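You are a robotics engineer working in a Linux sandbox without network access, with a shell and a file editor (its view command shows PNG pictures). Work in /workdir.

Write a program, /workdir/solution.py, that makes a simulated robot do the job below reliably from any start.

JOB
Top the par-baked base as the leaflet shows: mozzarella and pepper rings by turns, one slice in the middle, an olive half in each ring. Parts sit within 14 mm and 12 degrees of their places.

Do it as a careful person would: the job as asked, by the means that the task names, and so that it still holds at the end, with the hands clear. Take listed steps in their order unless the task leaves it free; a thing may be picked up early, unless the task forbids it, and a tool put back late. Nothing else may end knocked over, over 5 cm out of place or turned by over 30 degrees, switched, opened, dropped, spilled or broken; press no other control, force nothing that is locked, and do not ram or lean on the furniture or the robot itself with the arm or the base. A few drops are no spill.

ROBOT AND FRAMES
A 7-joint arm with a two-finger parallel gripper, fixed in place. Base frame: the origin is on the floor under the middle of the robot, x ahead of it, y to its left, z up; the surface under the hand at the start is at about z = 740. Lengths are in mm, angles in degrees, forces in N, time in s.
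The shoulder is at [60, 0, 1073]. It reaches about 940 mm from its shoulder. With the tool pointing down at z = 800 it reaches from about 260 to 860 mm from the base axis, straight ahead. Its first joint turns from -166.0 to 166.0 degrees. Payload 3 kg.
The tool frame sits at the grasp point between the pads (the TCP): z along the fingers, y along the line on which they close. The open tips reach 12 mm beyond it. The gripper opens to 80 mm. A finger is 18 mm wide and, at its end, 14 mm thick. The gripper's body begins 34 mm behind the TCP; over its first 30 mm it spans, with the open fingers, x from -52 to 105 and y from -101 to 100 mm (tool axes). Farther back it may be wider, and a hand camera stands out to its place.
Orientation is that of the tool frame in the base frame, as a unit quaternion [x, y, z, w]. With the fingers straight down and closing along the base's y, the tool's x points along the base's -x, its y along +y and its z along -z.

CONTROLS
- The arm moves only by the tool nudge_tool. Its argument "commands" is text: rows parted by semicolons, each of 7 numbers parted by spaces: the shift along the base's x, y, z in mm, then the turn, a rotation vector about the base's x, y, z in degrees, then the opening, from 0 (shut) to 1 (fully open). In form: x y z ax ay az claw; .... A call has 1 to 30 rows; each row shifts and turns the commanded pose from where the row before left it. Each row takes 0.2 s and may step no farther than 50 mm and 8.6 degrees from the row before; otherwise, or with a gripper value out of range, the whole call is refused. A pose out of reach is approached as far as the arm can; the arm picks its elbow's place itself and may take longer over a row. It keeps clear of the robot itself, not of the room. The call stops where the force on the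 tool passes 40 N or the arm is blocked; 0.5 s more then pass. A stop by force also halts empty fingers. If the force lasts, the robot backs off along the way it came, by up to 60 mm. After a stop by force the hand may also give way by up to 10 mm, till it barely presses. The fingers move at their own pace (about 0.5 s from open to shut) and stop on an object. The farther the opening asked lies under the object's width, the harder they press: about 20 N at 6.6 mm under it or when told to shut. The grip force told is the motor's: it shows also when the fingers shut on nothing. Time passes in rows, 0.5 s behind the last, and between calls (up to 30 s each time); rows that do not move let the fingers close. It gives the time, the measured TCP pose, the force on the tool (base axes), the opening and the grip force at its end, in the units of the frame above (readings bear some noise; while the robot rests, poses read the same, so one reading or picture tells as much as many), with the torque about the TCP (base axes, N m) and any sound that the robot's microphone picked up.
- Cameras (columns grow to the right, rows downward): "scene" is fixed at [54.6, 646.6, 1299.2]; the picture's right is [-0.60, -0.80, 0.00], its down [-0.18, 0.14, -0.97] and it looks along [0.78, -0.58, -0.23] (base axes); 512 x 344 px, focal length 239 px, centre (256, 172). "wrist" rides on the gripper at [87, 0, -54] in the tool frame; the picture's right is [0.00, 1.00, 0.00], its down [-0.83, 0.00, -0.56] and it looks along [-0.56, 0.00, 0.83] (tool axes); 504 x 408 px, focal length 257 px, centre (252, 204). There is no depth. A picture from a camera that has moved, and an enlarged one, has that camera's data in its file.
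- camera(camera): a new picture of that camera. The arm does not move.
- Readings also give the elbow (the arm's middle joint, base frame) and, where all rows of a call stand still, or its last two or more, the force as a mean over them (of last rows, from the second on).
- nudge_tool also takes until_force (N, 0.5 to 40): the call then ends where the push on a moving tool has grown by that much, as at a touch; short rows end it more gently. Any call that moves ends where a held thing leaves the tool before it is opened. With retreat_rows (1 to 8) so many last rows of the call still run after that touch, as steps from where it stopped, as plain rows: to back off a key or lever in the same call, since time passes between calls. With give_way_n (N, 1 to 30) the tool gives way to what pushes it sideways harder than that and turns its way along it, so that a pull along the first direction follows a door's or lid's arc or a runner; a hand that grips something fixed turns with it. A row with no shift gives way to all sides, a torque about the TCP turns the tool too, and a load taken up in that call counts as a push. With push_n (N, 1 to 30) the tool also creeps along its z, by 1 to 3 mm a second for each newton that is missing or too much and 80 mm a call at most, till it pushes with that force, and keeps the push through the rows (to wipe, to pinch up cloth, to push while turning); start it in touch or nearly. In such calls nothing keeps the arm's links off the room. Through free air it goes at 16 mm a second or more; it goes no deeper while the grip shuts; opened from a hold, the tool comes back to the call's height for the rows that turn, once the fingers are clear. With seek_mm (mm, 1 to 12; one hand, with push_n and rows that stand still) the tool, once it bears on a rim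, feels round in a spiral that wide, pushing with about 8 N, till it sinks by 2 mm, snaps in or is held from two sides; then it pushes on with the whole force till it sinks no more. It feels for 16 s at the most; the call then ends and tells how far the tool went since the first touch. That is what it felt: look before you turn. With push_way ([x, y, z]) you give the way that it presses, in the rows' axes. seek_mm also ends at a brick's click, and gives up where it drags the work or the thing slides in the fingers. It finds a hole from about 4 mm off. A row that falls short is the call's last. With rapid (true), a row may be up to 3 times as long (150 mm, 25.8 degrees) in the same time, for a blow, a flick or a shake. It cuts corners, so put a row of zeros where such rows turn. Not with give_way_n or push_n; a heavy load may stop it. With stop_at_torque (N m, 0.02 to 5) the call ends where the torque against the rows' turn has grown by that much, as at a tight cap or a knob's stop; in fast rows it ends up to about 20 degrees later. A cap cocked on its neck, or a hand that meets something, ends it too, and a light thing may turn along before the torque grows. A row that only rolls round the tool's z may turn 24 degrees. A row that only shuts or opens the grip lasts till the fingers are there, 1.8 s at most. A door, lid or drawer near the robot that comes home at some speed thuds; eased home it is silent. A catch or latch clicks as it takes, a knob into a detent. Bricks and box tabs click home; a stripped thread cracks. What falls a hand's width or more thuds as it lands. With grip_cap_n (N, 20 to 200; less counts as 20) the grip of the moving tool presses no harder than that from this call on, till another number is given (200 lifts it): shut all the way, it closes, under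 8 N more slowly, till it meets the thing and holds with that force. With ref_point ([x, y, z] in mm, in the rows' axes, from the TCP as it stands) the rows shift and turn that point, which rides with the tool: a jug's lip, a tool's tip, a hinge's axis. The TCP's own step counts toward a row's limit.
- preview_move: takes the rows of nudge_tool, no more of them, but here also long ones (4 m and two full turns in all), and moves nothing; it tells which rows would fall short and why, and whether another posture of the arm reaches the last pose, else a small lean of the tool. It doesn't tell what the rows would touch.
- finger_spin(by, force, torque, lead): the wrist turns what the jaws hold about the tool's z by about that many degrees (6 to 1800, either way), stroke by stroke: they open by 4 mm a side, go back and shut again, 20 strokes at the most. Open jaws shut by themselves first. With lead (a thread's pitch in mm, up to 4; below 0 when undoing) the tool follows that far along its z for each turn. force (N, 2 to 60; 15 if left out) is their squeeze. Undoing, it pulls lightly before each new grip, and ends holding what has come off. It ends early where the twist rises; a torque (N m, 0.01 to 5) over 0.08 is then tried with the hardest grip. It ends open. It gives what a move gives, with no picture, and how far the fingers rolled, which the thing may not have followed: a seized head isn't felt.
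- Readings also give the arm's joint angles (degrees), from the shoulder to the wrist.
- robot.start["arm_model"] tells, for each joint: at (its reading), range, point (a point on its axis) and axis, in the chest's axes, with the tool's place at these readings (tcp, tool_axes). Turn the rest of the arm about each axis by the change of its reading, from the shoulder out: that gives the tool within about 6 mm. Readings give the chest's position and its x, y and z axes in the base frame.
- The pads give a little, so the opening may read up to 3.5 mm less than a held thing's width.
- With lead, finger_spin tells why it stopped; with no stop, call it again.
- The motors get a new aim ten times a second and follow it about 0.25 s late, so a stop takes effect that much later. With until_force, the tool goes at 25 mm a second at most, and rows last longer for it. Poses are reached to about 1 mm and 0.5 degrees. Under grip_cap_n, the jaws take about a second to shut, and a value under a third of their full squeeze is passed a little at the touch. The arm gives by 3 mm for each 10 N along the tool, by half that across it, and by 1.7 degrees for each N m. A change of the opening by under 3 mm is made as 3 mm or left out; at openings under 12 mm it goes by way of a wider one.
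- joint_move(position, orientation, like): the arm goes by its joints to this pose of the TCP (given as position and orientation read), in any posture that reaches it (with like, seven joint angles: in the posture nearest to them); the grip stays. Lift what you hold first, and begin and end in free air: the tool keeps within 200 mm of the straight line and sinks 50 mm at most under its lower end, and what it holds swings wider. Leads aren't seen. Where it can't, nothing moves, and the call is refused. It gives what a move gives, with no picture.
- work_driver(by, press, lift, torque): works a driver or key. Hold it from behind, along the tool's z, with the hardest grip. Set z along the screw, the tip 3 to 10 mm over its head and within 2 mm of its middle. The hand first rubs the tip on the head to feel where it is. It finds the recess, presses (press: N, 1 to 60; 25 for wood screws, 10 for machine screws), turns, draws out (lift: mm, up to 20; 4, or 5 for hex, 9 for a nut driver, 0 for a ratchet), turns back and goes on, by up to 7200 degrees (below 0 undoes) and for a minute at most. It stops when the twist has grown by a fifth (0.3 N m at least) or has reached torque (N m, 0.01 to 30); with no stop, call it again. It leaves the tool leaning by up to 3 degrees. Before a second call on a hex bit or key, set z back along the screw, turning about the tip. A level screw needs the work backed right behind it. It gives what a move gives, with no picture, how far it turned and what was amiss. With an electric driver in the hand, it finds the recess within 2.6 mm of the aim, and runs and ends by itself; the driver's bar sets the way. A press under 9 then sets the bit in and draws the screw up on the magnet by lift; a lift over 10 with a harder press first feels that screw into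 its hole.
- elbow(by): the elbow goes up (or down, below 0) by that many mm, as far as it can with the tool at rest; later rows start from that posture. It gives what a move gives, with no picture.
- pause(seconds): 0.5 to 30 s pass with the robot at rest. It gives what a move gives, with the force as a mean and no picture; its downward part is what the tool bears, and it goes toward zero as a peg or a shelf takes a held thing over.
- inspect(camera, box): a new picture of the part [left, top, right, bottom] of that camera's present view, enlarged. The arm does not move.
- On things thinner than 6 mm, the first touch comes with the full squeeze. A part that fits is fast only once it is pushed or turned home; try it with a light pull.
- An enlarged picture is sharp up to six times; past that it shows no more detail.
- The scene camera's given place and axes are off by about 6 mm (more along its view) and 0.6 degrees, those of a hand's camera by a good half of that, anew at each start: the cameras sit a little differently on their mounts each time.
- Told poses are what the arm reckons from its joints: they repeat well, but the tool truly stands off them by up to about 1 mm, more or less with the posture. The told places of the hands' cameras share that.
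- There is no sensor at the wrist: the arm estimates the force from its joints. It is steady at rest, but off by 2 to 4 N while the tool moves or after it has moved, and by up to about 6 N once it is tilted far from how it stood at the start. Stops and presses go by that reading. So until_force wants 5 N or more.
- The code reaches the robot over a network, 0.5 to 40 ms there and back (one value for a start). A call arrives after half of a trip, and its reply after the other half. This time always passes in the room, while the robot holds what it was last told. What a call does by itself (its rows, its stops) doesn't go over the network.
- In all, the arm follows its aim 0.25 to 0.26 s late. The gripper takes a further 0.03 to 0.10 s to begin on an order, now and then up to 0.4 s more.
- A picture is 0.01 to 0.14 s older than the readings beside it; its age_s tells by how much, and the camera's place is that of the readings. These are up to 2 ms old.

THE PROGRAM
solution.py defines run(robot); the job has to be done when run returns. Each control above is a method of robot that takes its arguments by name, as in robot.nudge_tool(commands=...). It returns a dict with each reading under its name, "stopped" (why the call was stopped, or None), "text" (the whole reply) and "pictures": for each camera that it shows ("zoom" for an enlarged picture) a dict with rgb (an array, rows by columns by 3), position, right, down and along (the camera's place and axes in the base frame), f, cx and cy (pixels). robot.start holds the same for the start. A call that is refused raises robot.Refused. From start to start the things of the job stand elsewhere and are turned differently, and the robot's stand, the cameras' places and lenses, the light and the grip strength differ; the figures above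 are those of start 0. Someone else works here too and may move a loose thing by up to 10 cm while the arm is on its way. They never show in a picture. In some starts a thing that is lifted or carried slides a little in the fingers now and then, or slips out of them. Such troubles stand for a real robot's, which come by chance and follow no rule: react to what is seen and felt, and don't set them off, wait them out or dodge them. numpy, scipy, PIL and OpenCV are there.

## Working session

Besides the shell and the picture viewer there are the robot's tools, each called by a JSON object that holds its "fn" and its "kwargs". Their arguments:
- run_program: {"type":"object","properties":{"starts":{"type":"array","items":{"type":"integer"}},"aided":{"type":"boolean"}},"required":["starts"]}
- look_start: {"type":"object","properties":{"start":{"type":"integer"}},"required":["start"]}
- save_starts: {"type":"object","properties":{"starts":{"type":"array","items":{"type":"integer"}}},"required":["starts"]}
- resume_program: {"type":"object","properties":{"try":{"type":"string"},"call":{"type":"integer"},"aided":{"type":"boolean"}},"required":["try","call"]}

Start 0 reads:
time: 0.0
position: [437.9, -75.1, 992.4]
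orientation: [0.001, 1.0, 0.0, -0.001]
contact_force: [0.0, 0.0, 0.0]
wrist_torque: [0.0, 0.0, 0.0]
opening: 80.0
grip_force: 0.0
joint angles: [-9.0, -22.0, -2.3, 154.3, -1.2, 47.9, -10.3]
elbow: [18.0, 3.0, 1397.2]
chest position: [-0.0, -0.0, 1073.1]
chest axes: [[1.0, 0.0004, 0.0], [-0.0004, 1.0, 0.0], [0.0, 0.0, 1.0]]
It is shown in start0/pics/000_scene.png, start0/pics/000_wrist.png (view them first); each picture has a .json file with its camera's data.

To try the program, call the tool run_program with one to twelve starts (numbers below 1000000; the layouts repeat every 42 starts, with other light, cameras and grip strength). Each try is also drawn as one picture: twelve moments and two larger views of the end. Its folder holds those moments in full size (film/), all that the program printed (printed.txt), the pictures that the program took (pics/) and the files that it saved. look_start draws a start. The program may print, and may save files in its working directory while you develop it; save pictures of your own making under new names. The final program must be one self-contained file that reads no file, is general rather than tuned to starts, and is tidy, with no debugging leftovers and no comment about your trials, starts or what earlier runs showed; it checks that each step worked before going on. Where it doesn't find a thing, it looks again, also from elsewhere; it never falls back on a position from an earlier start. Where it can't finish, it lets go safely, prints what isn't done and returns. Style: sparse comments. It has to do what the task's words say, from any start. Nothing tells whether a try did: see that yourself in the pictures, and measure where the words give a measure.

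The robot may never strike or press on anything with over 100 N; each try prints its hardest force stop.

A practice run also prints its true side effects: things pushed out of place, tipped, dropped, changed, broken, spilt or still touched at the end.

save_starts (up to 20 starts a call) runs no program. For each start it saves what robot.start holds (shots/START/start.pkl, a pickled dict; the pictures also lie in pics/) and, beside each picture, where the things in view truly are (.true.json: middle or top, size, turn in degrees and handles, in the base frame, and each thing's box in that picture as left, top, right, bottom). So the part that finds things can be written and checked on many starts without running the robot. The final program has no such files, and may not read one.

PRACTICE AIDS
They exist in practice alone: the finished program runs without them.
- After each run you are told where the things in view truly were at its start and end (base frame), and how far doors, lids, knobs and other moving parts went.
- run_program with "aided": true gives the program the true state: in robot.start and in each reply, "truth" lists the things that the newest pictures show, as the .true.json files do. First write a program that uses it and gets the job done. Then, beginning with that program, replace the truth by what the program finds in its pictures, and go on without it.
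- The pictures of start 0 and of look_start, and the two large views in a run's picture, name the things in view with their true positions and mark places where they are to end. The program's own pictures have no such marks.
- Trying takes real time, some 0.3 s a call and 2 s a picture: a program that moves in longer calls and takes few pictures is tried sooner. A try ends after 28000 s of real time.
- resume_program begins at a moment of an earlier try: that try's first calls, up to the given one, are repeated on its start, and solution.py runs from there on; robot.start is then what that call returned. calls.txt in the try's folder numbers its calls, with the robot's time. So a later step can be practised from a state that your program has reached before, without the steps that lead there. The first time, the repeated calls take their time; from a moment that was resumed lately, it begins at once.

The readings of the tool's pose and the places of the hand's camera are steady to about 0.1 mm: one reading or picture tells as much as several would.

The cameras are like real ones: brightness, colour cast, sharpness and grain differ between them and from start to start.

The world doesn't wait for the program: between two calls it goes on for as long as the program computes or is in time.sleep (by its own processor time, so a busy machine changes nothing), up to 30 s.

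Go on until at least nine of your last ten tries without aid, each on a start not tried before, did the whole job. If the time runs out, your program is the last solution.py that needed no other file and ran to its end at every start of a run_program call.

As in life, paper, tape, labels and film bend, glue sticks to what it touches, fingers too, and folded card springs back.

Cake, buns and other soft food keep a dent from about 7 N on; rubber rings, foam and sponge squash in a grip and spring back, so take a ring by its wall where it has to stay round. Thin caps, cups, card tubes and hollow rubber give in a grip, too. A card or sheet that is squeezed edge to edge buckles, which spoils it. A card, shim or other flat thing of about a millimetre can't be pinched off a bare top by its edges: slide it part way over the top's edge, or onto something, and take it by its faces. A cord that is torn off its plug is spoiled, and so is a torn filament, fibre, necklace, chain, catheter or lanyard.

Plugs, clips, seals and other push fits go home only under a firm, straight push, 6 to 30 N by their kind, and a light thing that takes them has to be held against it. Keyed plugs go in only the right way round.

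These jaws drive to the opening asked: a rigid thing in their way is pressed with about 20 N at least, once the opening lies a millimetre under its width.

```bash
cd /workdir; ls -laR . | head -50; cat start0/pics/*.json; nproc; python3 -V
```

```text
.:
total 16
drwxr-xr-x  4 agent agent 4096 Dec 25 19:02 .
drwxr-xr-x 22 root  root  4096 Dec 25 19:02 ..
drwxr-xr-x  2 agent agent 4096 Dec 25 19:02 pics
drwxr-xr-x  3 agent agent 4096 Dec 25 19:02 start0

./pics:
total 8
drwxr-xr-x 2 agent agent 4096 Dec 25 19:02 .
drwxr-xr-x 4 agent agent 4096 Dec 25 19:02 ..

./start0:
total 12
drwxr-xr-x 3 agent agent 4096 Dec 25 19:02 .
drwxr-xr-x 4 agent agent 4096 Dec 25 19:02 ..
drwxr-xr-x 2 agent agent 4096 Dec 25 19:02 pics

./start0/pics:
total 520
drwxr-xr-x 2 agent agent   4096 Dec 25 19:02 .
drwxr-xr-x 3 agent agent   4096 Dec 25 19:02 ..
-rw-r--r-- 1 agent agent    193 Jan  1  1970 000_scene.json
-rw-r--r-- 1 agent agent 246435 Jan  1  1970 000_scene.png
-rw-r--r-- 1 agent agent    193 Jan  1  1970 000_wrist.json
-rw-r--r-- 1 agent agent 262630 Jan  1  1970 000_wrist.png
{"position": [54.6, 646.6, 1299.2], "right": [-0.5992, -0.8006, 0.0], "down": [-0.1848, 0.1383, -0.973], "along": [0.779, -0.583, -0.2308], "f": 239.2, "cx": 256.0, "cy": 172.0, "age_s": 0.109}{"position": [351.5, -74.0, 1046.6], "right": [0.0009, 1.0, 0.0013], "down": [0.8277, -0.0014, 0.5612], "along": [0.5612, 0.0006, -0.8277], "f": 256.6, "cx": 252.0, "cy": 204.0, "age_s": 0.101}2
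Python 3.13.15
```

View /workdir/start0/pics/000_scene.png

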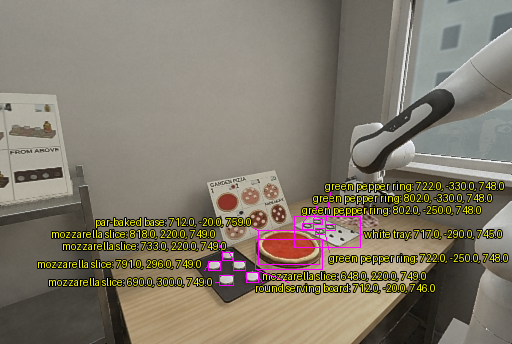

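View /workdir/start0/pics/000_wrist.png

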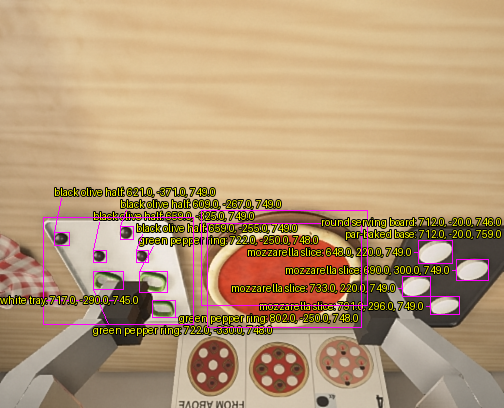

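{"fn": "save_starts", "kwargs": {"starts": [0,1,2,3,4,5,6,7,8,9,10,11,12,13,14,15,16,17,18,19]}}

```text
shots/0: start.pkl, pics/000_scene.true.json, pics/000_wrist.true.json
shots/1: start.pkl, pics/000_scene.true.json, pics/000_wrist.true.json
shots/2: start.pkl, pics/000_scene.true.json, pics/000_wrist.true.json
shots/3: start.pkl, pics/000_scene.true.json, pics/000_wrist.true.json
shots/4: start.pkl, pics/000_scene.true.json, pics/000_wrist.true.json
shots/5: start.pkl, pics/000_scene.true.json, pics/000_wrist.true.json
shots/6: start.pkl, pics/000_scene.true.json, pics/000_wrist.true.json
shots/7: start.pkl, pics/000_scene.true.json, pics/000_wrist.true.json
shots/8: start.pkl, pics/000_scene.true.json, pics/000_wrist.true.json
shots/9: start.pkl, pics/000_scene.true.json, pics/000_wrist.true.json
shots/10: start.pkl, pics/000_scene.true.json, pics/000_wrist.true.json
shots/11: start.pkl, pics/000_scene.true.json, pics/000_wrist.true.json
shots/12: start.pkl, pics/000_scene.true.json, pics/000_wrist.true.json
shots/13: start.pkl, pics/000_scene.true.json, pics/000_wrist.true.json
shots/14: start.pkl, pics/000_scene.true.json, pics/000_wrist.true.json
shots/15: start.pkl, pics/000_scene.true.json, pics/000_wrist.true.json
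shots/16: start.pkl, pics/000_scene.true.json, pics/000_wrist.true.json
shots/17: start.pkl, pics/000_scene.true.json, pics/000_wrist.true.json
shots/18: start.pkl, pics/000_scene.true.json, pics/000_wrist.true.json
shots/19: start.pkl, pics/000_scene.true.json, pics/000_wrist.true.json
```

```bash
cd /workdir; ls -R shots | head -40; cat shots/0/pics/*wrist*.true.json; echo; cat shots/0/pics/*scene*.true.json
```

```text
shots:
0
1
10
11
12
13
14
15
16
17
18
19
2
3
4
5
6
7
8
9

shots/0:
pics
start.pkl

shots/0/pics:
000_scene.json
000_scene.png
000_scene.true.json
000_wrist.json
000_wrist.png
000_wrist.true.json

shots/1:
pics
start.pkl

shots/1/pics:
000_scene.json
{"time_s": 0.0, "things": [{"name": "mozzarella slice", "centre": [648.0, 220.0, 749.0], "size": [46.0, 46.0, 10.0], "yaw": -45.0, "tilt": 0, "foot_top_z": [744.0, 754.0], "box": [418, 240, 452, 263]}, {"name": "mozzarella slice", "centre": [690.0, 300.0, 749.0], "size": [46.0, 46.0, 10.0], "yaw": 53.0, "tilt": 0, "foot_top_z": [744.0, 754.0], "box": [456, 259, 488, 280]}, {"name": "mozzarella slice", "centre": [733.0, 220.0, 749.0], "size": [46.0, 46.0, 10.0], "yaw": 9.0, "tilt": 0, "foot_top_z": [744.0, 754.0], "box": [402, 276, 430, 296]}, {"name": "mozzarella slice", "centre": [791.0, 296.0, 749.0], "size": [46.0, 46.0, 10.0], "yaw": -62.0, "tilt": 0, "foot_top_z": [744.0, 754.0], "box": [430, 296, 459, 314]}, {"name": "mozzarella slice", "centre": [818.0, 220.0, 749.0], "size": [46.0, 46.0, 10.0], "yaw": -162.0, "tilt": 0, "foot_top_z": [744.0, 754.0]}, {"name": "green pepper ring", "centre": [802.0, -250.0, 748.0], "size": [52.0, 52.0, 9.0], "yaw": 45.0, "tilt": 0, "foot_top_z": [744.0, 753.0], "box": [152, 300, 175, 317]}, {"name": "green pepper ring", "centre": [802.0, -330.0, 748.0], "size": [52.0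, 52.0, 9.0], "yaw": 92.0, "tilt": 0, "foot_top_z": [744.0, 753.0]}, {"name": "green pepper ring", "centre": [722.0, -250.0, 748.0], "size": [52.0, 52.0, 9.0], "yaw": 26.0, "tilt": 0, "foot_top_z": [744.0, 753.0], "box": [139, 271, 167, 292]}, {"name": "green pepper ring", "centre": [722.0, -330.0, 748.0], "size": [52.0, 52.0, 9.0], "yaw": 17.0, "tilt": 0, "foot_top_z": [744.0, 753.0], "box": [93, 271, 123, 289]}, {"name": "black olive half", "centre": [659.0, -255.0, 749.0], "size": [23.0, 18.0, 10.0], "yaw": 178.0, "tilt": 0, "foot_top_z": [744.0, 754.0], "box": [136, 250, 148, 262]}, {"name": "black olive half", "centre": [659.0, -325.0, 749.0], "size": [23.0, 18.0, 10.0], "yaw": 168.0, "tilt": 0, "foot_top_z": [744.0, 754.0], "box": [93, 250, 106, 262]}, {"name": "black olive half", "centre": [609.0, -267.0, 749.0], "size": [23.0, 18.0, 10.0], "yaw": -16.0, "tilt": 0, "foot_top_z": [744.0, 754.0], "box": [120, 226, 133, 239]}, {"name": "black olive half", "centre": [621.0, -371.0, 749.0], "size": [23.0, 18.0, 10.0], "yaw": 149.0, "tilt": 0, "foot_top_z": [744.0, 754.0], "box": [54, 232, 69, 245]}, {"name": "par-baked base", "centre": [712.0, -20.0, 759.0], "size": [260.0, 260.0, 15.0], "yaw": -90.0, "tilt": 0, "foot_top_z": [752.0, 767.0], "box": [207, 223, 361, 327]}, {"name": "round serving board", "centre": [712.0, -20.0, 746.0], "size": [284.0, 284.0, 12.0], "yaw": -90.0, "tilt": 0, "foot_top_z": [740.0, 752.0], "box": [201, 210, 367, 305]}, {"name": "white tray", "centre": [717.0, -290.0, 745.0], "size": [190.0, 270.0, 11.0], "yaw": -90.0, "tilt": 0, "foot_top_z": [740.0, 751.0], "box": [43, 217, 193, 324]}]}
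{"time_s": 0.0, "things": [{"name": "mozzarella slice", "centre": [648.0, 220.0, 749.0], "size": [46.0, 46.0, 10.0], "yaw": -45.0, "tilt": 0, "foot_top_z": [744.0, 754.0], "box": [246, 272, 258, 282]}, {"name": "mozzarella slice", "centre": [690.0, 300.0, 749.0], "size": [46.0, 46.0, 10.0], "yaw": 53.0, "tilt": 0, "foot_top_z": [744.0, 754.0], "box": [219, 275, 233, 285]}, {"name": "mozzarella slice", "centre": [733.0, 220.0, 749.0], "size": [46.0, 46.0, 10.0], "yaw": 9.0, "tilt": 0, "foot_top_z": [744.0, 754.0], "box": [233, 261, 245, 270]}, {"name": "mozzarella slice", "centre": [791.0, 296.0, 749.0], "size": [46.0, 46.0, 10.0], "yaw": -62.0, "tilt": 0, "foot_top_z": [744.0, 754.0], "box": [208, 261, 220, 270]}, {"name": "mozzarella slice", "centre": [818.0, 220.0, 749.0], "size": [46.0, 46.0, 10.0], "yaw": -162.0, "tilt": 0, "foot_top_z": [744.0, 754.0], "box": [222, 252, 233, 260]}, {"name": "green pepper ring", "centre": [802.0, -250.0, 748.0], "size": [52.0, 52.0, 9.0], "yaw": 45.0, "tilt": 0, "foot_top_z": [744.0, 753.0], "box": [302, 223, 313, 229]}, {"name": "green pepper ring", "centre": [802.0, -330.0, 748.0], "size": [52.0, 52.0, 9.0], "yaw": 92.0, "tilt": 0, "foot_top_z": [744.0, 753.0], "box": [313, 219, 322, 224]}, {"name": "green pepper ring", "centre": [722.0, -250.0, 748.0], "size": [52.0, 52.0, 9.0], "yaw": 26.0, "tilt": 0, "foot_top_z": [744.0, 753.0], "box": [315, 228, 325, 234]}, {"name": "green pepper ring", "centre": [722.0, -330.0, 748.0], "size": [52.0, 52.0, 9.0], "yaw": 17.0, "tilt": 0, "foot_top_z": [744.0, 753.0], "box": [325, 224, 335, 230]}, {"name": "black olive half", "centre": [659.0, -255.0, 749.0], "size": [23.0, 18.0, 10.0], "yaw": 178.0, "tilt": 0, "foot_top_z": [744.0, 754.0]}, {"name": "black olive half", "centre": [659.0, -325.0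, 749.0], "size": [23.0, 18.0, 10.0], "yaw": 168.0, "tilt": 0, "foot_top_z": [744.0, 754.0]}, {"name": "black olive half", "centre": [609.0, -267.0, 749.0], "size": [23.0, 18.0, 10.0], "yaw": -16.0, "tilt": 0, "foot_top_z": [744.0, 754.0]}, {"name": "black olive half", "centre": [621.0, -371.0, 749.0], "size": [23.0, 18.0, 10.0], "yaw": 149.0, "tilt": 0, "foot_top_z": [744.0, 754.0]}, {"name": "par-baked base", "centre": [712.0, -20.0, 759.0], "size": [260.0, 260.0, 15.0], "yaw": -90.0, "tilt": 0, "foot_top_z": [752.0, 767.0], "box": [258, 230, 319, 264]}, {"name": "round serving board", "centre": [712.0, -20.0, 746.0], "size": [284.0, 284.0, 12.0], "yaw": -90.0, "tilt": 0, "foot_top_z": [740.0, 752.0], "box": [255, 239, 322, 269]}, {"name": "white tray", "centre": [717.0, -290.0, 745.0], "size": [190.0, 270.0, 11.0], "yaw": -90.0, "tilt": 0, "foot_top_z": [740.0, 751.0], "box": [294, 216, 360, 247]}]}
```

{"fn": "save_starts", "kwargs": {"starts": [20,21,22,23,24,25,26,27,28,29,30,31,32,33,34,35,36,37,38,39]}}

```text
shots/20: start.pkl, pics/000_scene.true.json, pics/000_wrist.true.json
shots/21: start.pkl, pics/000_scene.true.json, pics/000_wrist.true.json
shots/22: start.pkl, pics/000_scene.true.json, pics/000_wrist.true.json
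shots/23: start.pkl, pics/000_scene.true.json, pics/000_wrist.true.json
shots/24: start.pkl, pics/000_scene.true.json, pics/000_wrist.true.json
shots/25: start.pkl, pics/000_scene.true.json, pics/000_wrist.true.json
shots/26: start.pkl, pics/000_scene.true.json, pics/000_wrist.true.json
shots/27: start.pkl, pics/000_scene.true.json, pics/000_wrist.true.json
shots/28: start.pkl, pics/000_scene.true.json, pics/000_wrist.true.json
shots/29: start.pkl, pics/000_scene.true.json, pics/000_wrist.true.json
shots/30: start.pkl, pics/000_scene.true.json, pics/000_wrist.true.json
shots/31: start.pkl, pics/000_scene.true.json, pics/000_wrist.true.json
shots/32: start.pkl, pics/000_scene.true.json, pics/000_wrist.true.json
shots/33: start.pkl, pics/000_scene.true.json, pics/000_wrist.true.json
shots/34: start.pkl, pics/000_scene.true.json, pics/000_wrist.true.json
shots/35: start.pkl, pics/000_scene.true.json, pics/000_wrist.true.json
shots/36: start.pkl, pics/000_scene.true.json, pics/000_wrist.true.json
shots/37: start.pkl, pics/000_scene.true.json, pics/000_wrist.true.json
shots/38: start.pkl, pics/000_scene.true.json, pics/000_wrist.true.json
shots/39: start.pkl, pics/000_scene.true.json, pics/000_wrist.true.json
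```

```bash
cd /workdir; cat > mont.py <<'E'
import sys,numpy as np
from PIL import Image, ImageDraw
def mont(files,out,cols,scale=1,labels=None):
    ims=[Image.open(f).convert('RGB') if isinstance(f,str) else Image.fromarray(f) for f in files]
    w=max(i.width for i in ims);h=max(i.height for i in ims)
    w=int(w*scale);h=int(h*scale)
    rows=(len(ims)+cols-1)//cols
    M=Image.new('RGB',(w*cols,h*rows))
    for k,i in enumerate(ims):
        i=i.resize((int(i.width*scale),int(i.height*scale)),Image.LANCZOS)
        ImageDraw.Draw(i).text((3,3),str(labels[k]) if labels else (files[k][-30:] if isinstance(files[k],str) else str(k)),fill=(0,255,255))
        M.paste(i,((k%cols)*w,(k//cols)*h))
    M.save(out)
if __name__=='__main__':
    mont(sys.argv[4:],sys.argv[1],int(sys.argv[2]),float(sys.argv[3]))
E
python3 mont.py /tmp/w.png 4 1 $(for i in 0 1 2 3 4 5 6 7 8 9 10 11; do echo shots/$i/pics/000_wrist.png; done)
python3 mont.py /tmp/s.png 4 1 $(for i in 0 1 2 3 4 5 6 7 8 9 10 11; do echo shots/$i/pics/000_scene.png; done)
python3 -c "
import pickle
d=pickle.load(open('shots/0/start.pkl','rb'))
for k,v in d.items():
    if k!='pictures': print(k,repr(v))
print({k:(v if k!='rgb' else v.shape) for k,v in d['pictures']['wrist'].items()})
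"
```

```text
stopped None
text 'time: 0.0\nposition: [437.9, -75.1, 992.4]\norientation: [0.001, 1.0, 0.0, -0.001]\ncontact_force: [0.0, 0.0, 0.0]\nwrist_torque: [0.0, 0.0, 0.0]\nopening: 80.0\ngrip_force: 0.0\njoint angles: [-9.0, -22.0, -2.3, 154.3, -1.2, 47.9, -10.3]\nelbow: [18.0, 3.0, 1397.2]\nchest position: [-0.0, -0.0, 1073.1]\nchest axes: [[1.0, 0.0004, 0.0], [-0.0004, 1.0, 0.0], [0.0, 0.0, 1.0]]'
time 0.0
position [437.9, -75.1, 992.4]
orientation [0.001, 1.0, 0.0, -0.001]
contact_force [0.0, 0.0, 0.0]
wrist_torque [0.0, 0.0, 0.0]
opening 80.0
grip_force 0.0
joint angles [-9.0, -22.0, -2.3, 154.3, -1.2, 47.9, -10.3]
elbow [18.0, 3.0, 1397.2]
chest position [-0.0, -0.0, 1073.1]
chest axes [[1.0, 0.0004, 0.0], [-0.0004, 1.0, 0.0], [0.0, 0.0, 1.0]]
arm_model {'at': [-9.03, -22.0, -2.32, 154.25, -1.16, 47.85, -10.32], 'range': [[-164.0, 164.0], [-99.0, 99.0], [-164.0, 164.0], [6.0, 174.0], [-164.0, 164.0], [-33.0, 179.0], [-209.0, 119.0]], 'point': [[60.0, 0.0, 0.0], [60.0, 0.0, 0.0], [-56.9, 18.6, 293.0], [18.0, 3.3, 323.9], [351.8, -59.6, 126.7], [351.8, -59.6, 126.7], [438.2, -75.5, 19.5]], 'axis': [[0.0, 0.0, 1.0], [0.1569, 0.9876, 0.0], [-0.37, 0.0588, 0.9272], [0.1938, 0.9809, 0.0152], [0.7279, -0.1335, -0.6725], [0.1805, 0.9836, 0.0002], [-0.002, 0.0006, -1.0]], 'slides': [False, False, False, False, False, False, False], 'tcp': [438.0, -75.4, -80.5], 'tool_axes': [[-1.0, 0.0014, 0.002], [0.0014, 1.0, 0.0006], [-0.002, 0.0006, -1.0]]}
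{'position': array([ 351.5,  -74. , 1046.6]), 'right': array([9.0e-04, 1.0e+00, 1.3e-03]), 'down': array([ 0.8277, -0.0014,  0.5612]), 'along': array([ 5.612e-01,  6.000e-04, -8.277e-01]), 'f': 256.6, 'cx': 252.0, 'cy': 204.0, 'age_s': 0.101, 'rgb': (408, 504, 3)}
```

View /tmp/w.png

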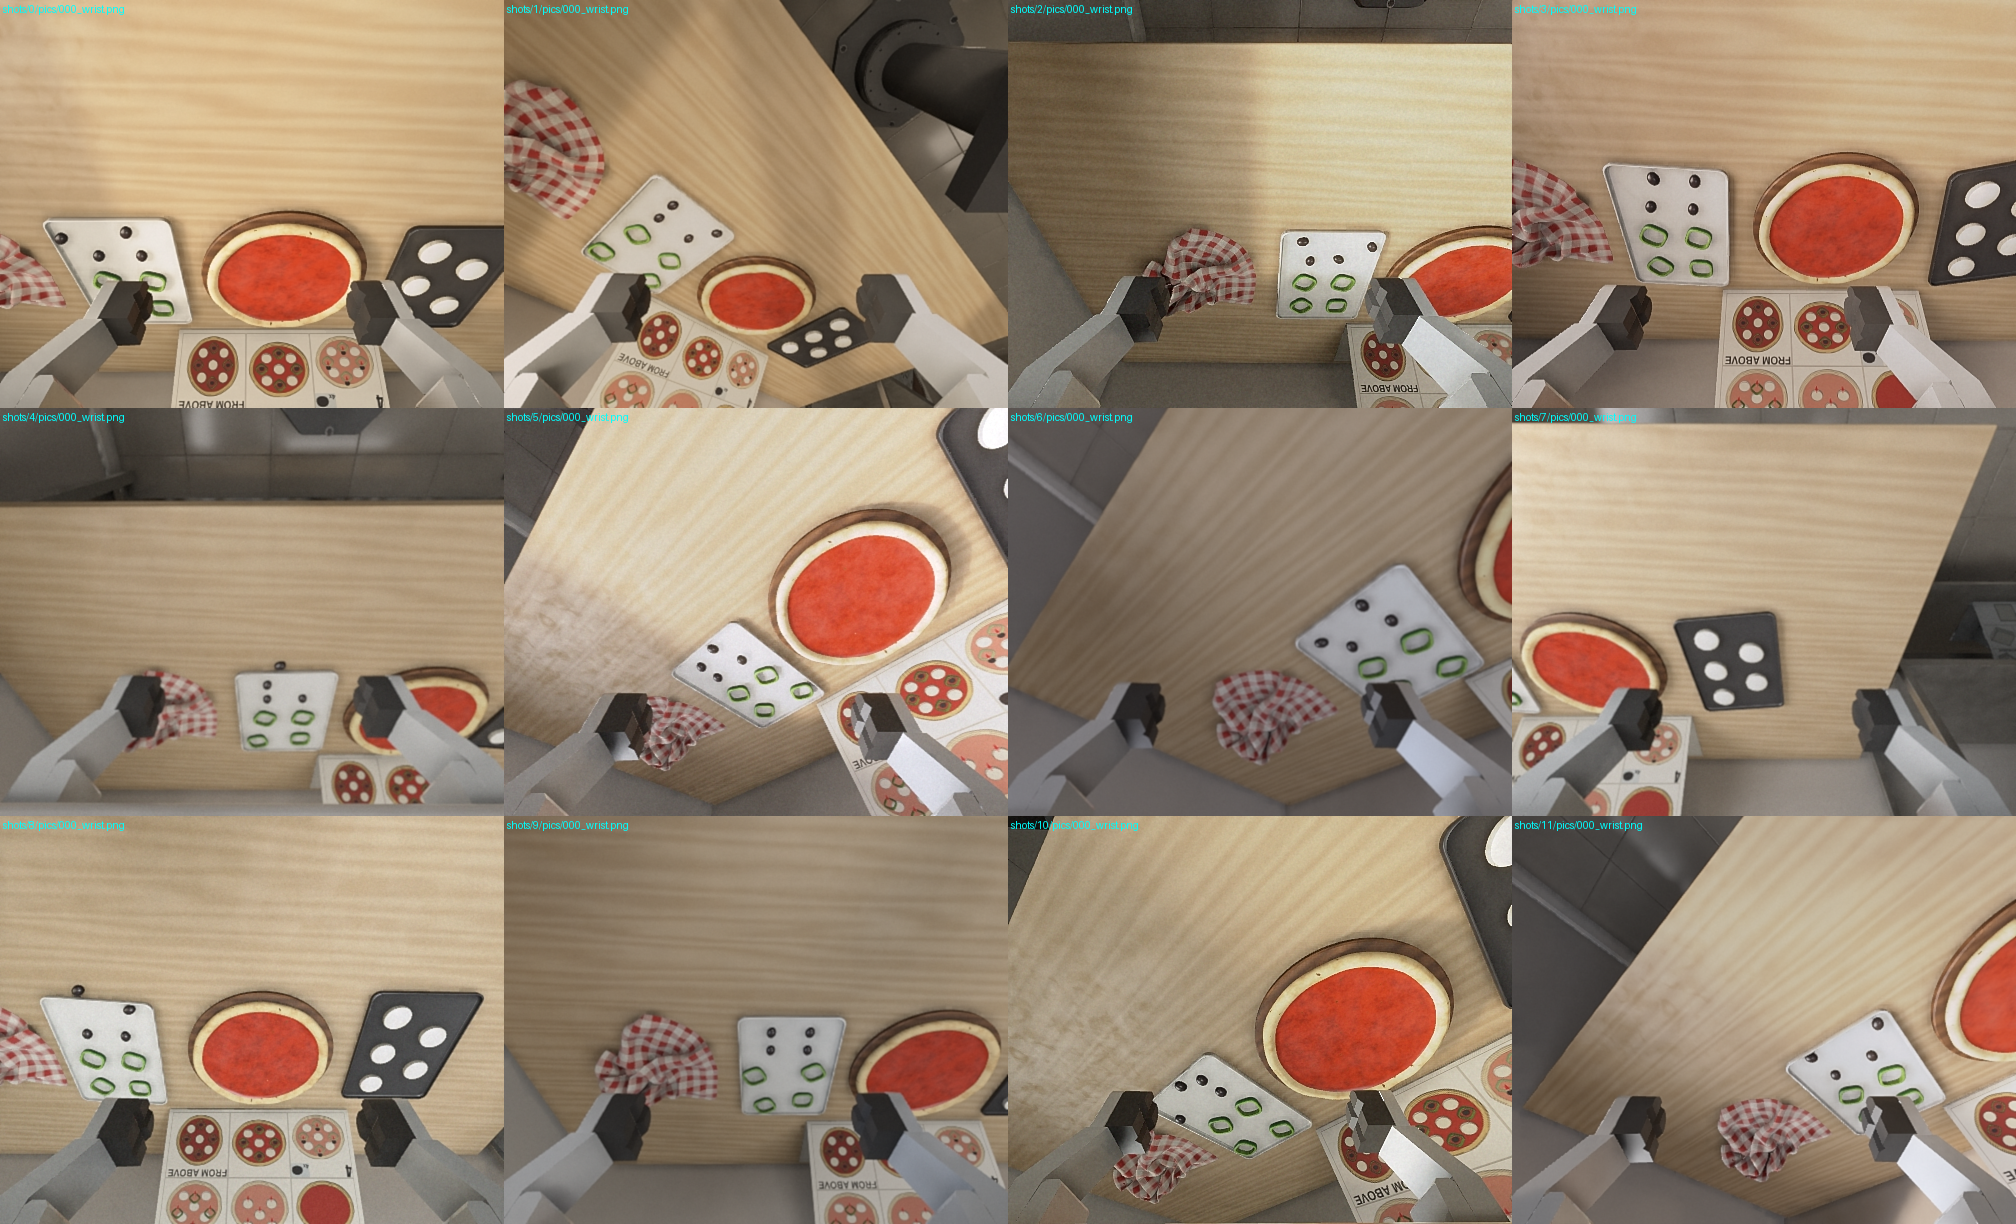

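View /tmp/s.png

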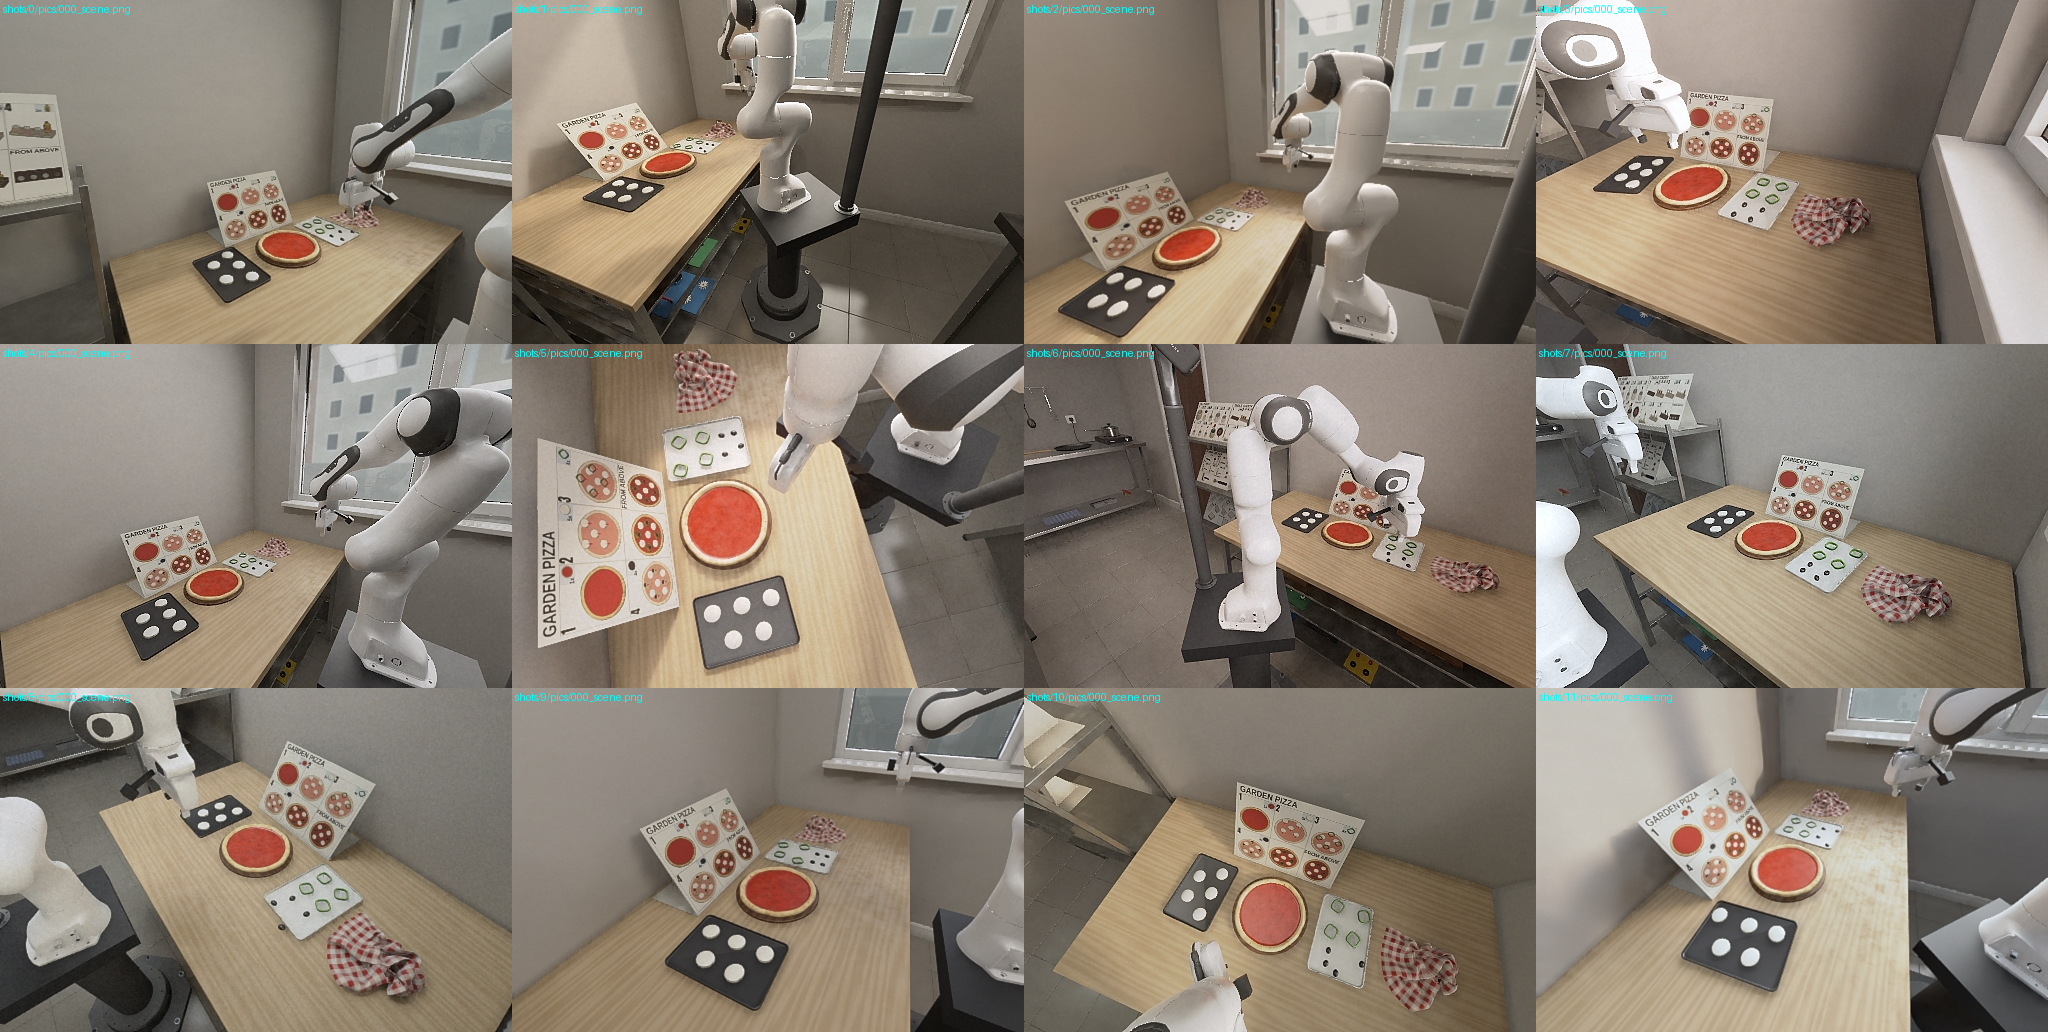

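{"fn": "save_starts", "kwargs": {"starts": [40,41,42,43,44,45,46,47,84,85,86,87,126,127,1000,1001,1002,1003]}}

```text
shots/40: start.pkl, pics/000_scene.true.json, pics/000_wrist.true.json
shots/41: start.pkl, pics/000_scene.true.json, pics/000_wrist.true.json
shots/42: start.pkl, pics/000_scene.true.json, pics/000_wrist.true.json
shots/43: start.pkl, pics/000_scene.true.json, pics/000_wrist.true.json
shots/44: start.pkl, pics/000_scene.true.json, pics/000_wrist.true.json
shots/45: start.pkl, pics/000_scene.true.json, pics/000_wrist.true.json
shots/46: start.pkl, pics/000_scene.true.json, pics/000_wrist.true.json
shots/47: start.pkl, pics/000_scene.true.json, pics/000_wrist.true.json
shots/84: start.pkl, pics/000_scene.true.json, pics/000_wrist.true.json
shots/85: start.pkl, pics/000_scene.true.json, pics/000_wrist.true.json
shots/86: start.pkl, pics/000_scene.true.json, pics/000_wrist.true.json
shots/87: start.pkl, pics/000_scene.true.json, pics/000_wrist.true.json
shots/126: start.pkl, pics/000_scene.true.json, pics/000_wrist.true.json
shots/127: start.pkl, pics/000_scene.true.json, pics/000_wrist.true.json
shots/1000: start.pkl, pics/000_scene.true.json, pics/000_wrist.true.json
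shots/1001: start.pkl, pics/000_scene.true.json, pics/000_wrist.true.json
shots/1002: start.pkl, pics/000_scene.true.json, pics/000_wrist.true.json
shots/1003: start.pkl, pics/000_scene.true.json, pics/000_wrist.true.json
```

```bash
cd /workdir; cat > truth.py <<'E'
import json,pickle,glob,numpy as np
def things(s):
    out=[]
    for c in('wrist','scene'):
        for t in json.load(open(f'shots/{s}/pics/000_{c}.true.json'))['things']:
            if not any(o['name']==t['name'] and o['centre']==t['centre'] for o in out): out.append(t)
    return out
def start(s): return pickle.load(open(f'shots/{s}/start.pkl','rb'))
def starts(): return sorted(int(p.split('/')[1]) for p in glob.glob('shots/*/start.pkl'))
E
python3 -c "
from truth import *
for s in starts():
    T=things(s);d=start(s)
    b=[t for t in T if t['name'].startswith('par')][0]
    r=lambda n:[int(np.hypot(t['centre'][0]-60,t['centre'][1])) for t in T if n in t['name']]
    w=d['pictures']['wrist']
    print(s,b['centre'],b['yaw'],b['size'],'tcp',d['position'],np.round(d['orientation'],2),'sh',d['chest position'][2],'f',w['f'],'M',max(r('mozz')),len(r('mozz')),'P',max(r('pepper')),len(r('pepper')),'O',max(r('olive') or [0]),len(r('olive')))
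print(set((t['name'],tuple(t['size'])) for s in starts() for t in things(s)))
"
```

```text
0 [712.0, -20.0, 759.0] -90.0 [260.0, 260.0, 15.0] tcp [437.9, -75.1, 992.4] [ 0.  1.  0. -0.] sh 1073.1 f 256.6 M 789 5 P 812 4 O 681 4Traceback (most recent call last):
  File "<string>", line 5, in <module>
    b=[t for t in T if t['name'].startswith('par')][0]
      ~~~~~~~~~~~~~~~~~~~~~~~~~~~~~~~~~~~~~~~~~~~~~^^^
IndexError: list index out of range
```

{"fn": "look_start", "kwargs": {"start": 5}}

```text
time: 0.0
position: [278.0, 431.3, 1049.9]
orientation: [0.002, 1.0, 0.0, 0.0]
contact_force: [0.0, 0.0, 0.0]
wrist_torque: [0.0, 0.0, 0.0]
opening: 79.9
grip_force: 0.1
joint angles: [62.9, -9.5, 0.3, 132.8, 0.1, 56.8, 63.3]
elbow: [72.9, 26.0, 1398.2]
chest position: [0.0, -0.1, 1073.0]
chest axes: [[1.0, 0.0, 0.0], [0.0, 1.0, 0.0], [0.0, 0.0, 1.0]]
pictures: runs/004_start5/pics/000_scene.png, runs/004_start5/pics/000_wrist.png
```

```bash
cd /workdir; python3 -c "
from truth import *
for s in starts():
    T=things(s);d=start(s)
    b=([t for t in T if t['name'].startswith('par') or 'round' in t['name']]+[dict(centre=0,yaw=0,size=0)])[0]
    r=lambda n:[int(np.hypot(t['centre'][0]-60,t['centre'][1])) for t in T if n in t['name']] or [0]
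    w=d['pictures']['wrist']
    print(s,b['centre'],b['yaw'],'tcp',d['position'],np.round(d['orientation'],1)[:2],'f',w['f'],'M',max(r('mozz')),len(r('mozz')),'P',max(r('pepper')),len(r('pepper')),'O',max(r('olive') or [0]),len(r('olive')))
print(set((t['name'],tuple(t['size'])) for s in starts() for t in things(s)))
"; cat shots/1/pics/*.true.json | head -c 1500
```

```text
0 [712.0, -20.0, 759.0] -90.0 tcp [437.9, -75.1, 992.4] [0. 1.] f 256.6 M 789 5 P 812 4 O 681 4
1 0 0 tcp [-37.9, -524.1, 1077.4] [0. 1.] f 256.6 M 719 5 P 860 4 O 711 4
2 0 0 tcp [367.3, -419.6, 1046.1] [0. 1.] f 256.6 M 778 5 P 812 4 O 681 4
3 [662.0, -20.0, 759.0] -90.0 tcp [461.8, -148.9, 1045.1] [0. 1.] f 256.6 M 737 5 P 780 4 O 649 4
4 0 0 tcp [312.3, -250.8, 1012.5] [0. 1.] f 256.6 M 798 5 P 789 4 O 640 4
5 [412.0, 595.0, 759.0] -45.0 tcp [278.0, 431.3, 1049.9] [0. 1.] f 256.6 M 866 5 P 783 4 O 642 4
6 0 0 tcp [550.4, 67.5, 998.7] [0. 1.] f 256.6 M 631 1 P 843 4 O 714 4
7 0 0 tcp [399.5, 274.8, 1067.3] [-0.  1.] f 256.6 M 762 5 P 858 4 O 0 1
8 [662.0, -70.0, 759.0] -90.0 tcp [400.5, -86.3, 1076.6] [0. 1.] f 256.6 M 699 5 P 804 4 O 676 4
9 0 0 tcp [369.3, -306.5, 1065.2] [-0.  1.] f 256.6 M 751 5 P 764 4 O 614 4
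10 [412.0, 595.0, 759.0] -45.0 tcp [265.0, 457.6, 994.7] [0. 1.] f 256.6 M 865 5 P 786 4 O 637 4
11 0 0 tcp [481.8, 68.9, 1014.0] [0. 1.] f 256.6 M 816 5 P 833 4 O 699 4
12 [712.0, -20.0, 759.0] -90.0 tcp [416.1, 148.5, 1019.7] [0. 1.] f 256.6 M 768 5 P 812 4 O 684 4
13 0 0 tcp [380.5, 81.0, 1077.4] [0. 1.] f 256.6 M 843 5 P 805 4 O 658 4
14 [662.0, 80.0, 759.0] -90.0 tcp [381.4, 86.2, 1090.3] [0. 1.] f 256.6 M 760 5 P 725 4 O 601 4
15 0 0 tcp [428.7, 277.8, 1048.6] [0. 1.] f 256.6 M 725 5 P 793 4 O 694 4
16 [482.0, 525.0, 759.0] -45.0 tcp [452.6, 175.8, 1003.1] [0. 1.] f 256.6 M 760 2 P 804 4 O 666 4
17 [662.0, -20.0, 759.0] -90.0 tcp [551.0, 36.1, 1042.4] [0. 1.] f 256.6 M 742 5 P 766 4 O 605 2
18 0 0 tcp [391.1, 287.4, 1084.8] [0. 1.] f 256.6 M 721 5 P 799 4 O 0 1
19 0 0 tcp [296.1, -255.9, 1025.1] [0. 1.] f 256.6 M 763 5 P 872 4 O 723 4
20 0 0 tcp [343.9, -435.8, 1067.1] [0. 1.] f 256.6 M 721 5 P 789 4 O 664 4
21 [412.0, 595.0, 759.0] -45.0 tcp [391.9, 400.0, 1038.5] [0. 1.] f 256.6 M 858 5 P 787 4 O 637 4
22 0 0 tcp [381.3, 130.8, 1032.1] [0. 1.] f 256.6 M 814 5 P 795 4 O 658 4
23 0 0 tcp [398.7, 98.7, 1089.7] [0. 1.] f 256.6 M 749 5 P 821 4 O 689 4
24 [662.0, -20.0, 759.0] -90.0 tcp [464.5, 139.4, 994.4] [0. 1.] f 256.6 M 721 5 P 768 4 O 579 2
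25 [553.0, 454.0, 759.0] -45.0 tcp [356.3, 363.9, 1083.1] [0. 1.] f 256.6 M 796 5 P 851 4 O 734 4
26 [712.0, -70.0, 759.0] -90.0 tcp [468.7, 125.4, 1051.0] [0. 1.] f 256.6 M 757 5 P 834 4 O 693 4
27 0 0 tcp [357.7, -328.1, 1040.9] [-0.  1.] f 256.6 M 701 5 P 789 4 O 664 4
28 [662.0, 30.0, 759.0] -90.0 tcp [402.9, 116.2, 989.8] [-0.  1.] f 256.6 M 771 5 P 746 4 O 596 3
29 [662.0, -70.0, 759.0] -90.0 tcp [469.4, -70.3, 1011.3] [0. 1.] f 256.6 M 707 5 P 792 4 O 706 4
30 [712.0, -20.0, 759.0] -90.0 tcp [458.5, -59.8, 1082.7] [0. 1.] f 256.6 M 772 5 P 821 4 O 691 4
31 [662.0, 30.0, 759.0] -90.0 tcp [554.5, 67.2, 1062.0] [0. 1.] f 256.6 M 745 5 P 746 4 O 586 3
32 [712.0, 80.0, 759.0] -90.0 tcp [521.9, 64.4, 1095.6] [0. 1.] f 256.6 M 834 5 P 803 4 O 661 4
33 [662.0, -20.0, 759.0] -90.0 tcp [463.5, -46.0, 1087.0] [0. 1.] f 256.6 M 724 5 P 774 4 O 641 4
34 [662.0, 30.0, 759.0] -90.0 tcp [393.0, -130.8, 1018.7] [0. 1.] f 256.6 M 728 5 P 764 4 O 630 4
35 [662.0, -20.0, 759.0] -90.0 tcp [429.3, -32.8, 1091.2] [0. 1.] f 256.6 M 733 5 P 766 4 O 637 4
36 [662.0, 80.0, 759.0] -90.0 tcp [436.7, 215.7, 1058.6] [-0.  1.] f 256.6 M 755 5 P 742 4 O 592 3
37 0 0 tcp [374.0, 309.1, 1079.9] [0. 1.] f 256.6 M 721 5 P 766 4 O 668 1
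38 0 0 tcp [409.0, 351.3, 1051.4] [0. 1.] f 256.6 M 762 5 P 729 4 O 0 1
39 0 0 tcp [327.6, -348.5, 1015.8] [-0.  1.] f 256.6 M 769 5 P 835 4 O 710 4
40 [662.0, -20.0, 759.0] -90.0 tcp [471.5, 103.0, 1025.2] [0. 1.] f 256.6 M 724 5 P 776 4 O 657 4
41 [412.0, 595.0, 759.0] -45.0 tcp [120.2, 468.8, 1029.0] [-0.  1.] f 256.6 M 855 5 P 776 4 O 636 4
42 [712.0, -20.0, 759.0] -90.0 tcp [492.1, -99.4, 1031.9] [0. 1.] f 256.6 M 789 5 P 812 4 O 681 4
43 [419.0, -518.0, 759.0] -135.0 tcp [292.4, -416.5, 1061.5] [0. 1.] f 256.6 M 719 5 P 813 2 O 711 3
44 [712.0, -20.0, 759.0] -90.0 tcp [556.3, 29.3, 988.8] [-0.  1.] f 256.6 M 778 5 P 812 4 O 652 2
45 [662.0, -20.0, 759.0] -90.0 tcp [468.5, 193.5, 1005.0] [-0.  1.] f 256.6 M 736 5 P 780 4 O 595 2
46 0 0 tcp [449.5, -182.0, 1044.0] [0. 1.] f 256.6 M 798 5 P 789 4 O 639 4
47 [412.0, 595.0, 759.0] -45.0 tcp [333.0, 391.2, 1063.1] [0. 1.] f 256.6 M 866 5 P 783 4 O 642 4
84 [712.0, -20.0, 759.0] -90.0 tcp [425.0, -52.3, 997.0] [0. 1.] f 256.6 M 789 5 P 812 4 O 681 4
85 0 0 tcp [-11.0, -554.2, 1003.7] [0. 1.] f 256.6 M 719 5 P 860 4 O 711 4
86 [712.0, -20.0, 759.0] -90.0 tcp [422.1, -109.4, 1018.6] [0. 1.] f 256.6 M 778 5 P 812 4 O 681 4
87 [662.0, -20.0, 759.0] -90.0 tcp [446.4, 167.1, 1068.3] [0. 1.] f 256.6 M 736 5 P 780 4 O 619 2
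126 [712.0, -20.0, 759.0] -90.0 tcp [418.9, 65.5, 987.7] [0. 1.] f 256.6 M 789 5 P 812 4 O 681 3
127 0 0 tcp [-23.8, -526.8, 1008.9] [0. 1.] f 256.6 M 719 5 P 860 3 O 711 4
1000 [662.0, 30.0, 759.0] -90.0 tcp [506.9, -163.5, 1070.5] [0. 1.] f 256.6 M 728 5 P 764 4 O 630 4
1001 0 0 tcp [359.1, -289.8, 1090.9] [0. 1.] f 256.6 M 733 5 P 766 4 O 637 4
1002 [662.0, 80.0, 759.0] -90.0 tcp [478.3, -81.0, 997.0] [0. 1.] f 256.6 M 755 5 P 742 4 O 608 4
1003 [662.0, -20.0, 759.0] -90.0 tcp [474.9, 165.0, 1053.6] [0. 1.] f 256.6 M 721 5 P 766 4 O 561 1
{"time_s": 0.0, "things": [{"name": "mozzarella slice", "centre": [525.0, -298.0, 749.0], "size": [46.0, 46.0, 10.0], "yaw": -90.0, "tilt": 0, "foot_top_z": [744.0, 754.0], "box": [130, 187, 142, 194]}, {"name": "mozzarella slice", "centre": [611.0, -272.0, 749.0], "size": [46.0, 46.0, 10.0], "yaw": 8.0, "tilt": 0, "foot_top_z": [744.0, 754.0], "box": [106, 195, 119, 203]}, {"name": "mozzarella slice", "centre": [585.0, -359.0, 749.0], "size": [46.0, 46.0, 10.0], "yaw": -36.0, "tilt": 0, "foot_top_z": [744.0, 754.0], "box": [115, 184, 127, 190]}, {"name": "mozzarella slice", "centre": [672.0, -332.0, 749.0], "size": [46.0, 46.0, 10.0], "yaw": 126.0, "tilt": 0, "foot_top_z": [744.0, 754.0], "box": [91, 191, 104, 199]}, {"name": "mozzarella slice", "centre": [645.0, -419.0, 749.0], "size": [46.0, 46.0, 10.0], "yaw": 153.0, "tilt": 0, "foot_top_z": [744.0, 754.0], "box": [100, 180, 112, 187]}, {"name": "green pepper ring", "centre": [352.0, -759.0, 748.0], "size": [52.0, 52.0, 9.0], "yaw": 138.0, "tilt": 0, "foot_top_z": [744.0, 753.0]}, {"name": "green pepper ring", "centre": [262.0, -836.0, 748.0], "size": [52.0, 52.0, 9.0], "yaw": 75.0, "tilt": 0, "foot_top_z": [744.0, 753.0]}, {"name": "green pepper ring", "centre": [289.0, -703.0,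 748.0], "size": [52.0, 52.0, 9.0], "yaw": -136.0, "tilt": 0, "foot_top_z": [744.0, 753.0]}, {"name": "green pepper ring", "centre": [215.0, -751.0, 748.0], "size": [52.0, 52.0, 9.0], "yaw": -30.0, "tilt": 0, "foot_top_z": [744.0, 753.0]}, {"name":Traceback (most recent call last):
  File "<string>", line 9, in <module>
    print(set((t['name'],tuple(t['size'])) for s in starts() for t in things(s)))
          ~~~^^^^^^^^^^^^^^^^^^^^^^^^^^^^^^^^^^^^^^^^^^^^^^^^^^^^^^^^^^^^^^^^^^^
  File "<string>", line 9, in <genexpr>
    print(set((t['name'],tuple(t['size'])) for s in starts() for t in things(s)))
                               ~^^^^^^^^
KeyError: 'size'
```

View /workdir/runs/004_start5/pics/000_scene.png

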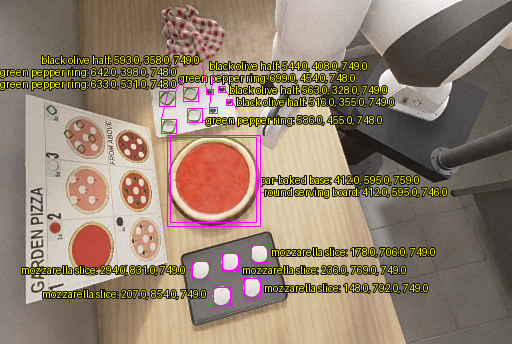

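```bash
cd /workdir; python3 -c "
from truth import *
import collections
print(collections.Counter((t['name'],tuple(t.get('size',())),tuple(t.get('foot_top_z',())),t.get('tilt')) for s in starts() for t in things(s)))
for s in starts():
  for t in things(s):
    if 'size' not in t: print(s,t)
" | head -40
cat > solution.py <<'E'
import numpy as np
from scipy.spatial.transform import Rotation as R
def run(robot):
    s=robot.start
    print(s.get('truth'))
    r=robot.inspect(camera='scene',box=[20,90,170,310])
    r=robot.inspect(camera='scene',box=[90,110,170,200])
    r=robot.inspect(camera='scene',box=[100,160,175,230])
    r=robot.inspect(camera='scene',box=[100,200,175,275])
    r=robot.inspect(camera='scene',box=[40,95,120,180])
    r=robot.inspect(camera='scene',box=[40,150,120,230])
    print(r['text'])
E
```

```text
Counter({('mozzarella slice', (46.0, 46.0, 10.0), (744.0, 754.0), 0): 283, ('green pepper ring', (52.0, 52.0, 9.0), (744.0, 753.0), 0): 229, ('black olive half', (23.0, 18.0, 10.0), (744.0, 754.0), 0): 187, ('par-baked base', (260.0, 260.0, 15.0), (752.0, 767.0), 0): 36, ('round serving board', (284.0, 284.0, 12.0), (740.0, 752.0), 0): 36, ('white tray', (190.0, 270.0, 11.0), (740.0, 751.0), 0): 20, ('black tray', (190.0, 270.0, 11.0), (740.0, 751.0), 0): 19, ('black olive half', (23.0, 18.0, 10.0), (740.0, 750.0), 0): 12, ('garden pizza leaflet', (420.0, 193.0, 265.0), (740.0, 1005.0), 0): 3, ('napkin', (), (), None): 1})
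85 {'name': 'napkin', 'centre': [29.0, -907.0, 756.0], 'corners': [[-57.0, -833.0, 745.0], [-18.0, -1006.0, 753.0], [187.0, -887.0, 741.0], [72.0, -768.0, 753.0]], 'top_z': 795.0, 'own_corners': [[34.0, -959.0, 741.0], [-44.0, -963.0, 756.0], [-24.0, -812.0, 741.0], [187.0, -887.0, 741.0]], 'lies_open': 0.34, 'box': [0, 77, 93, 240]}
```

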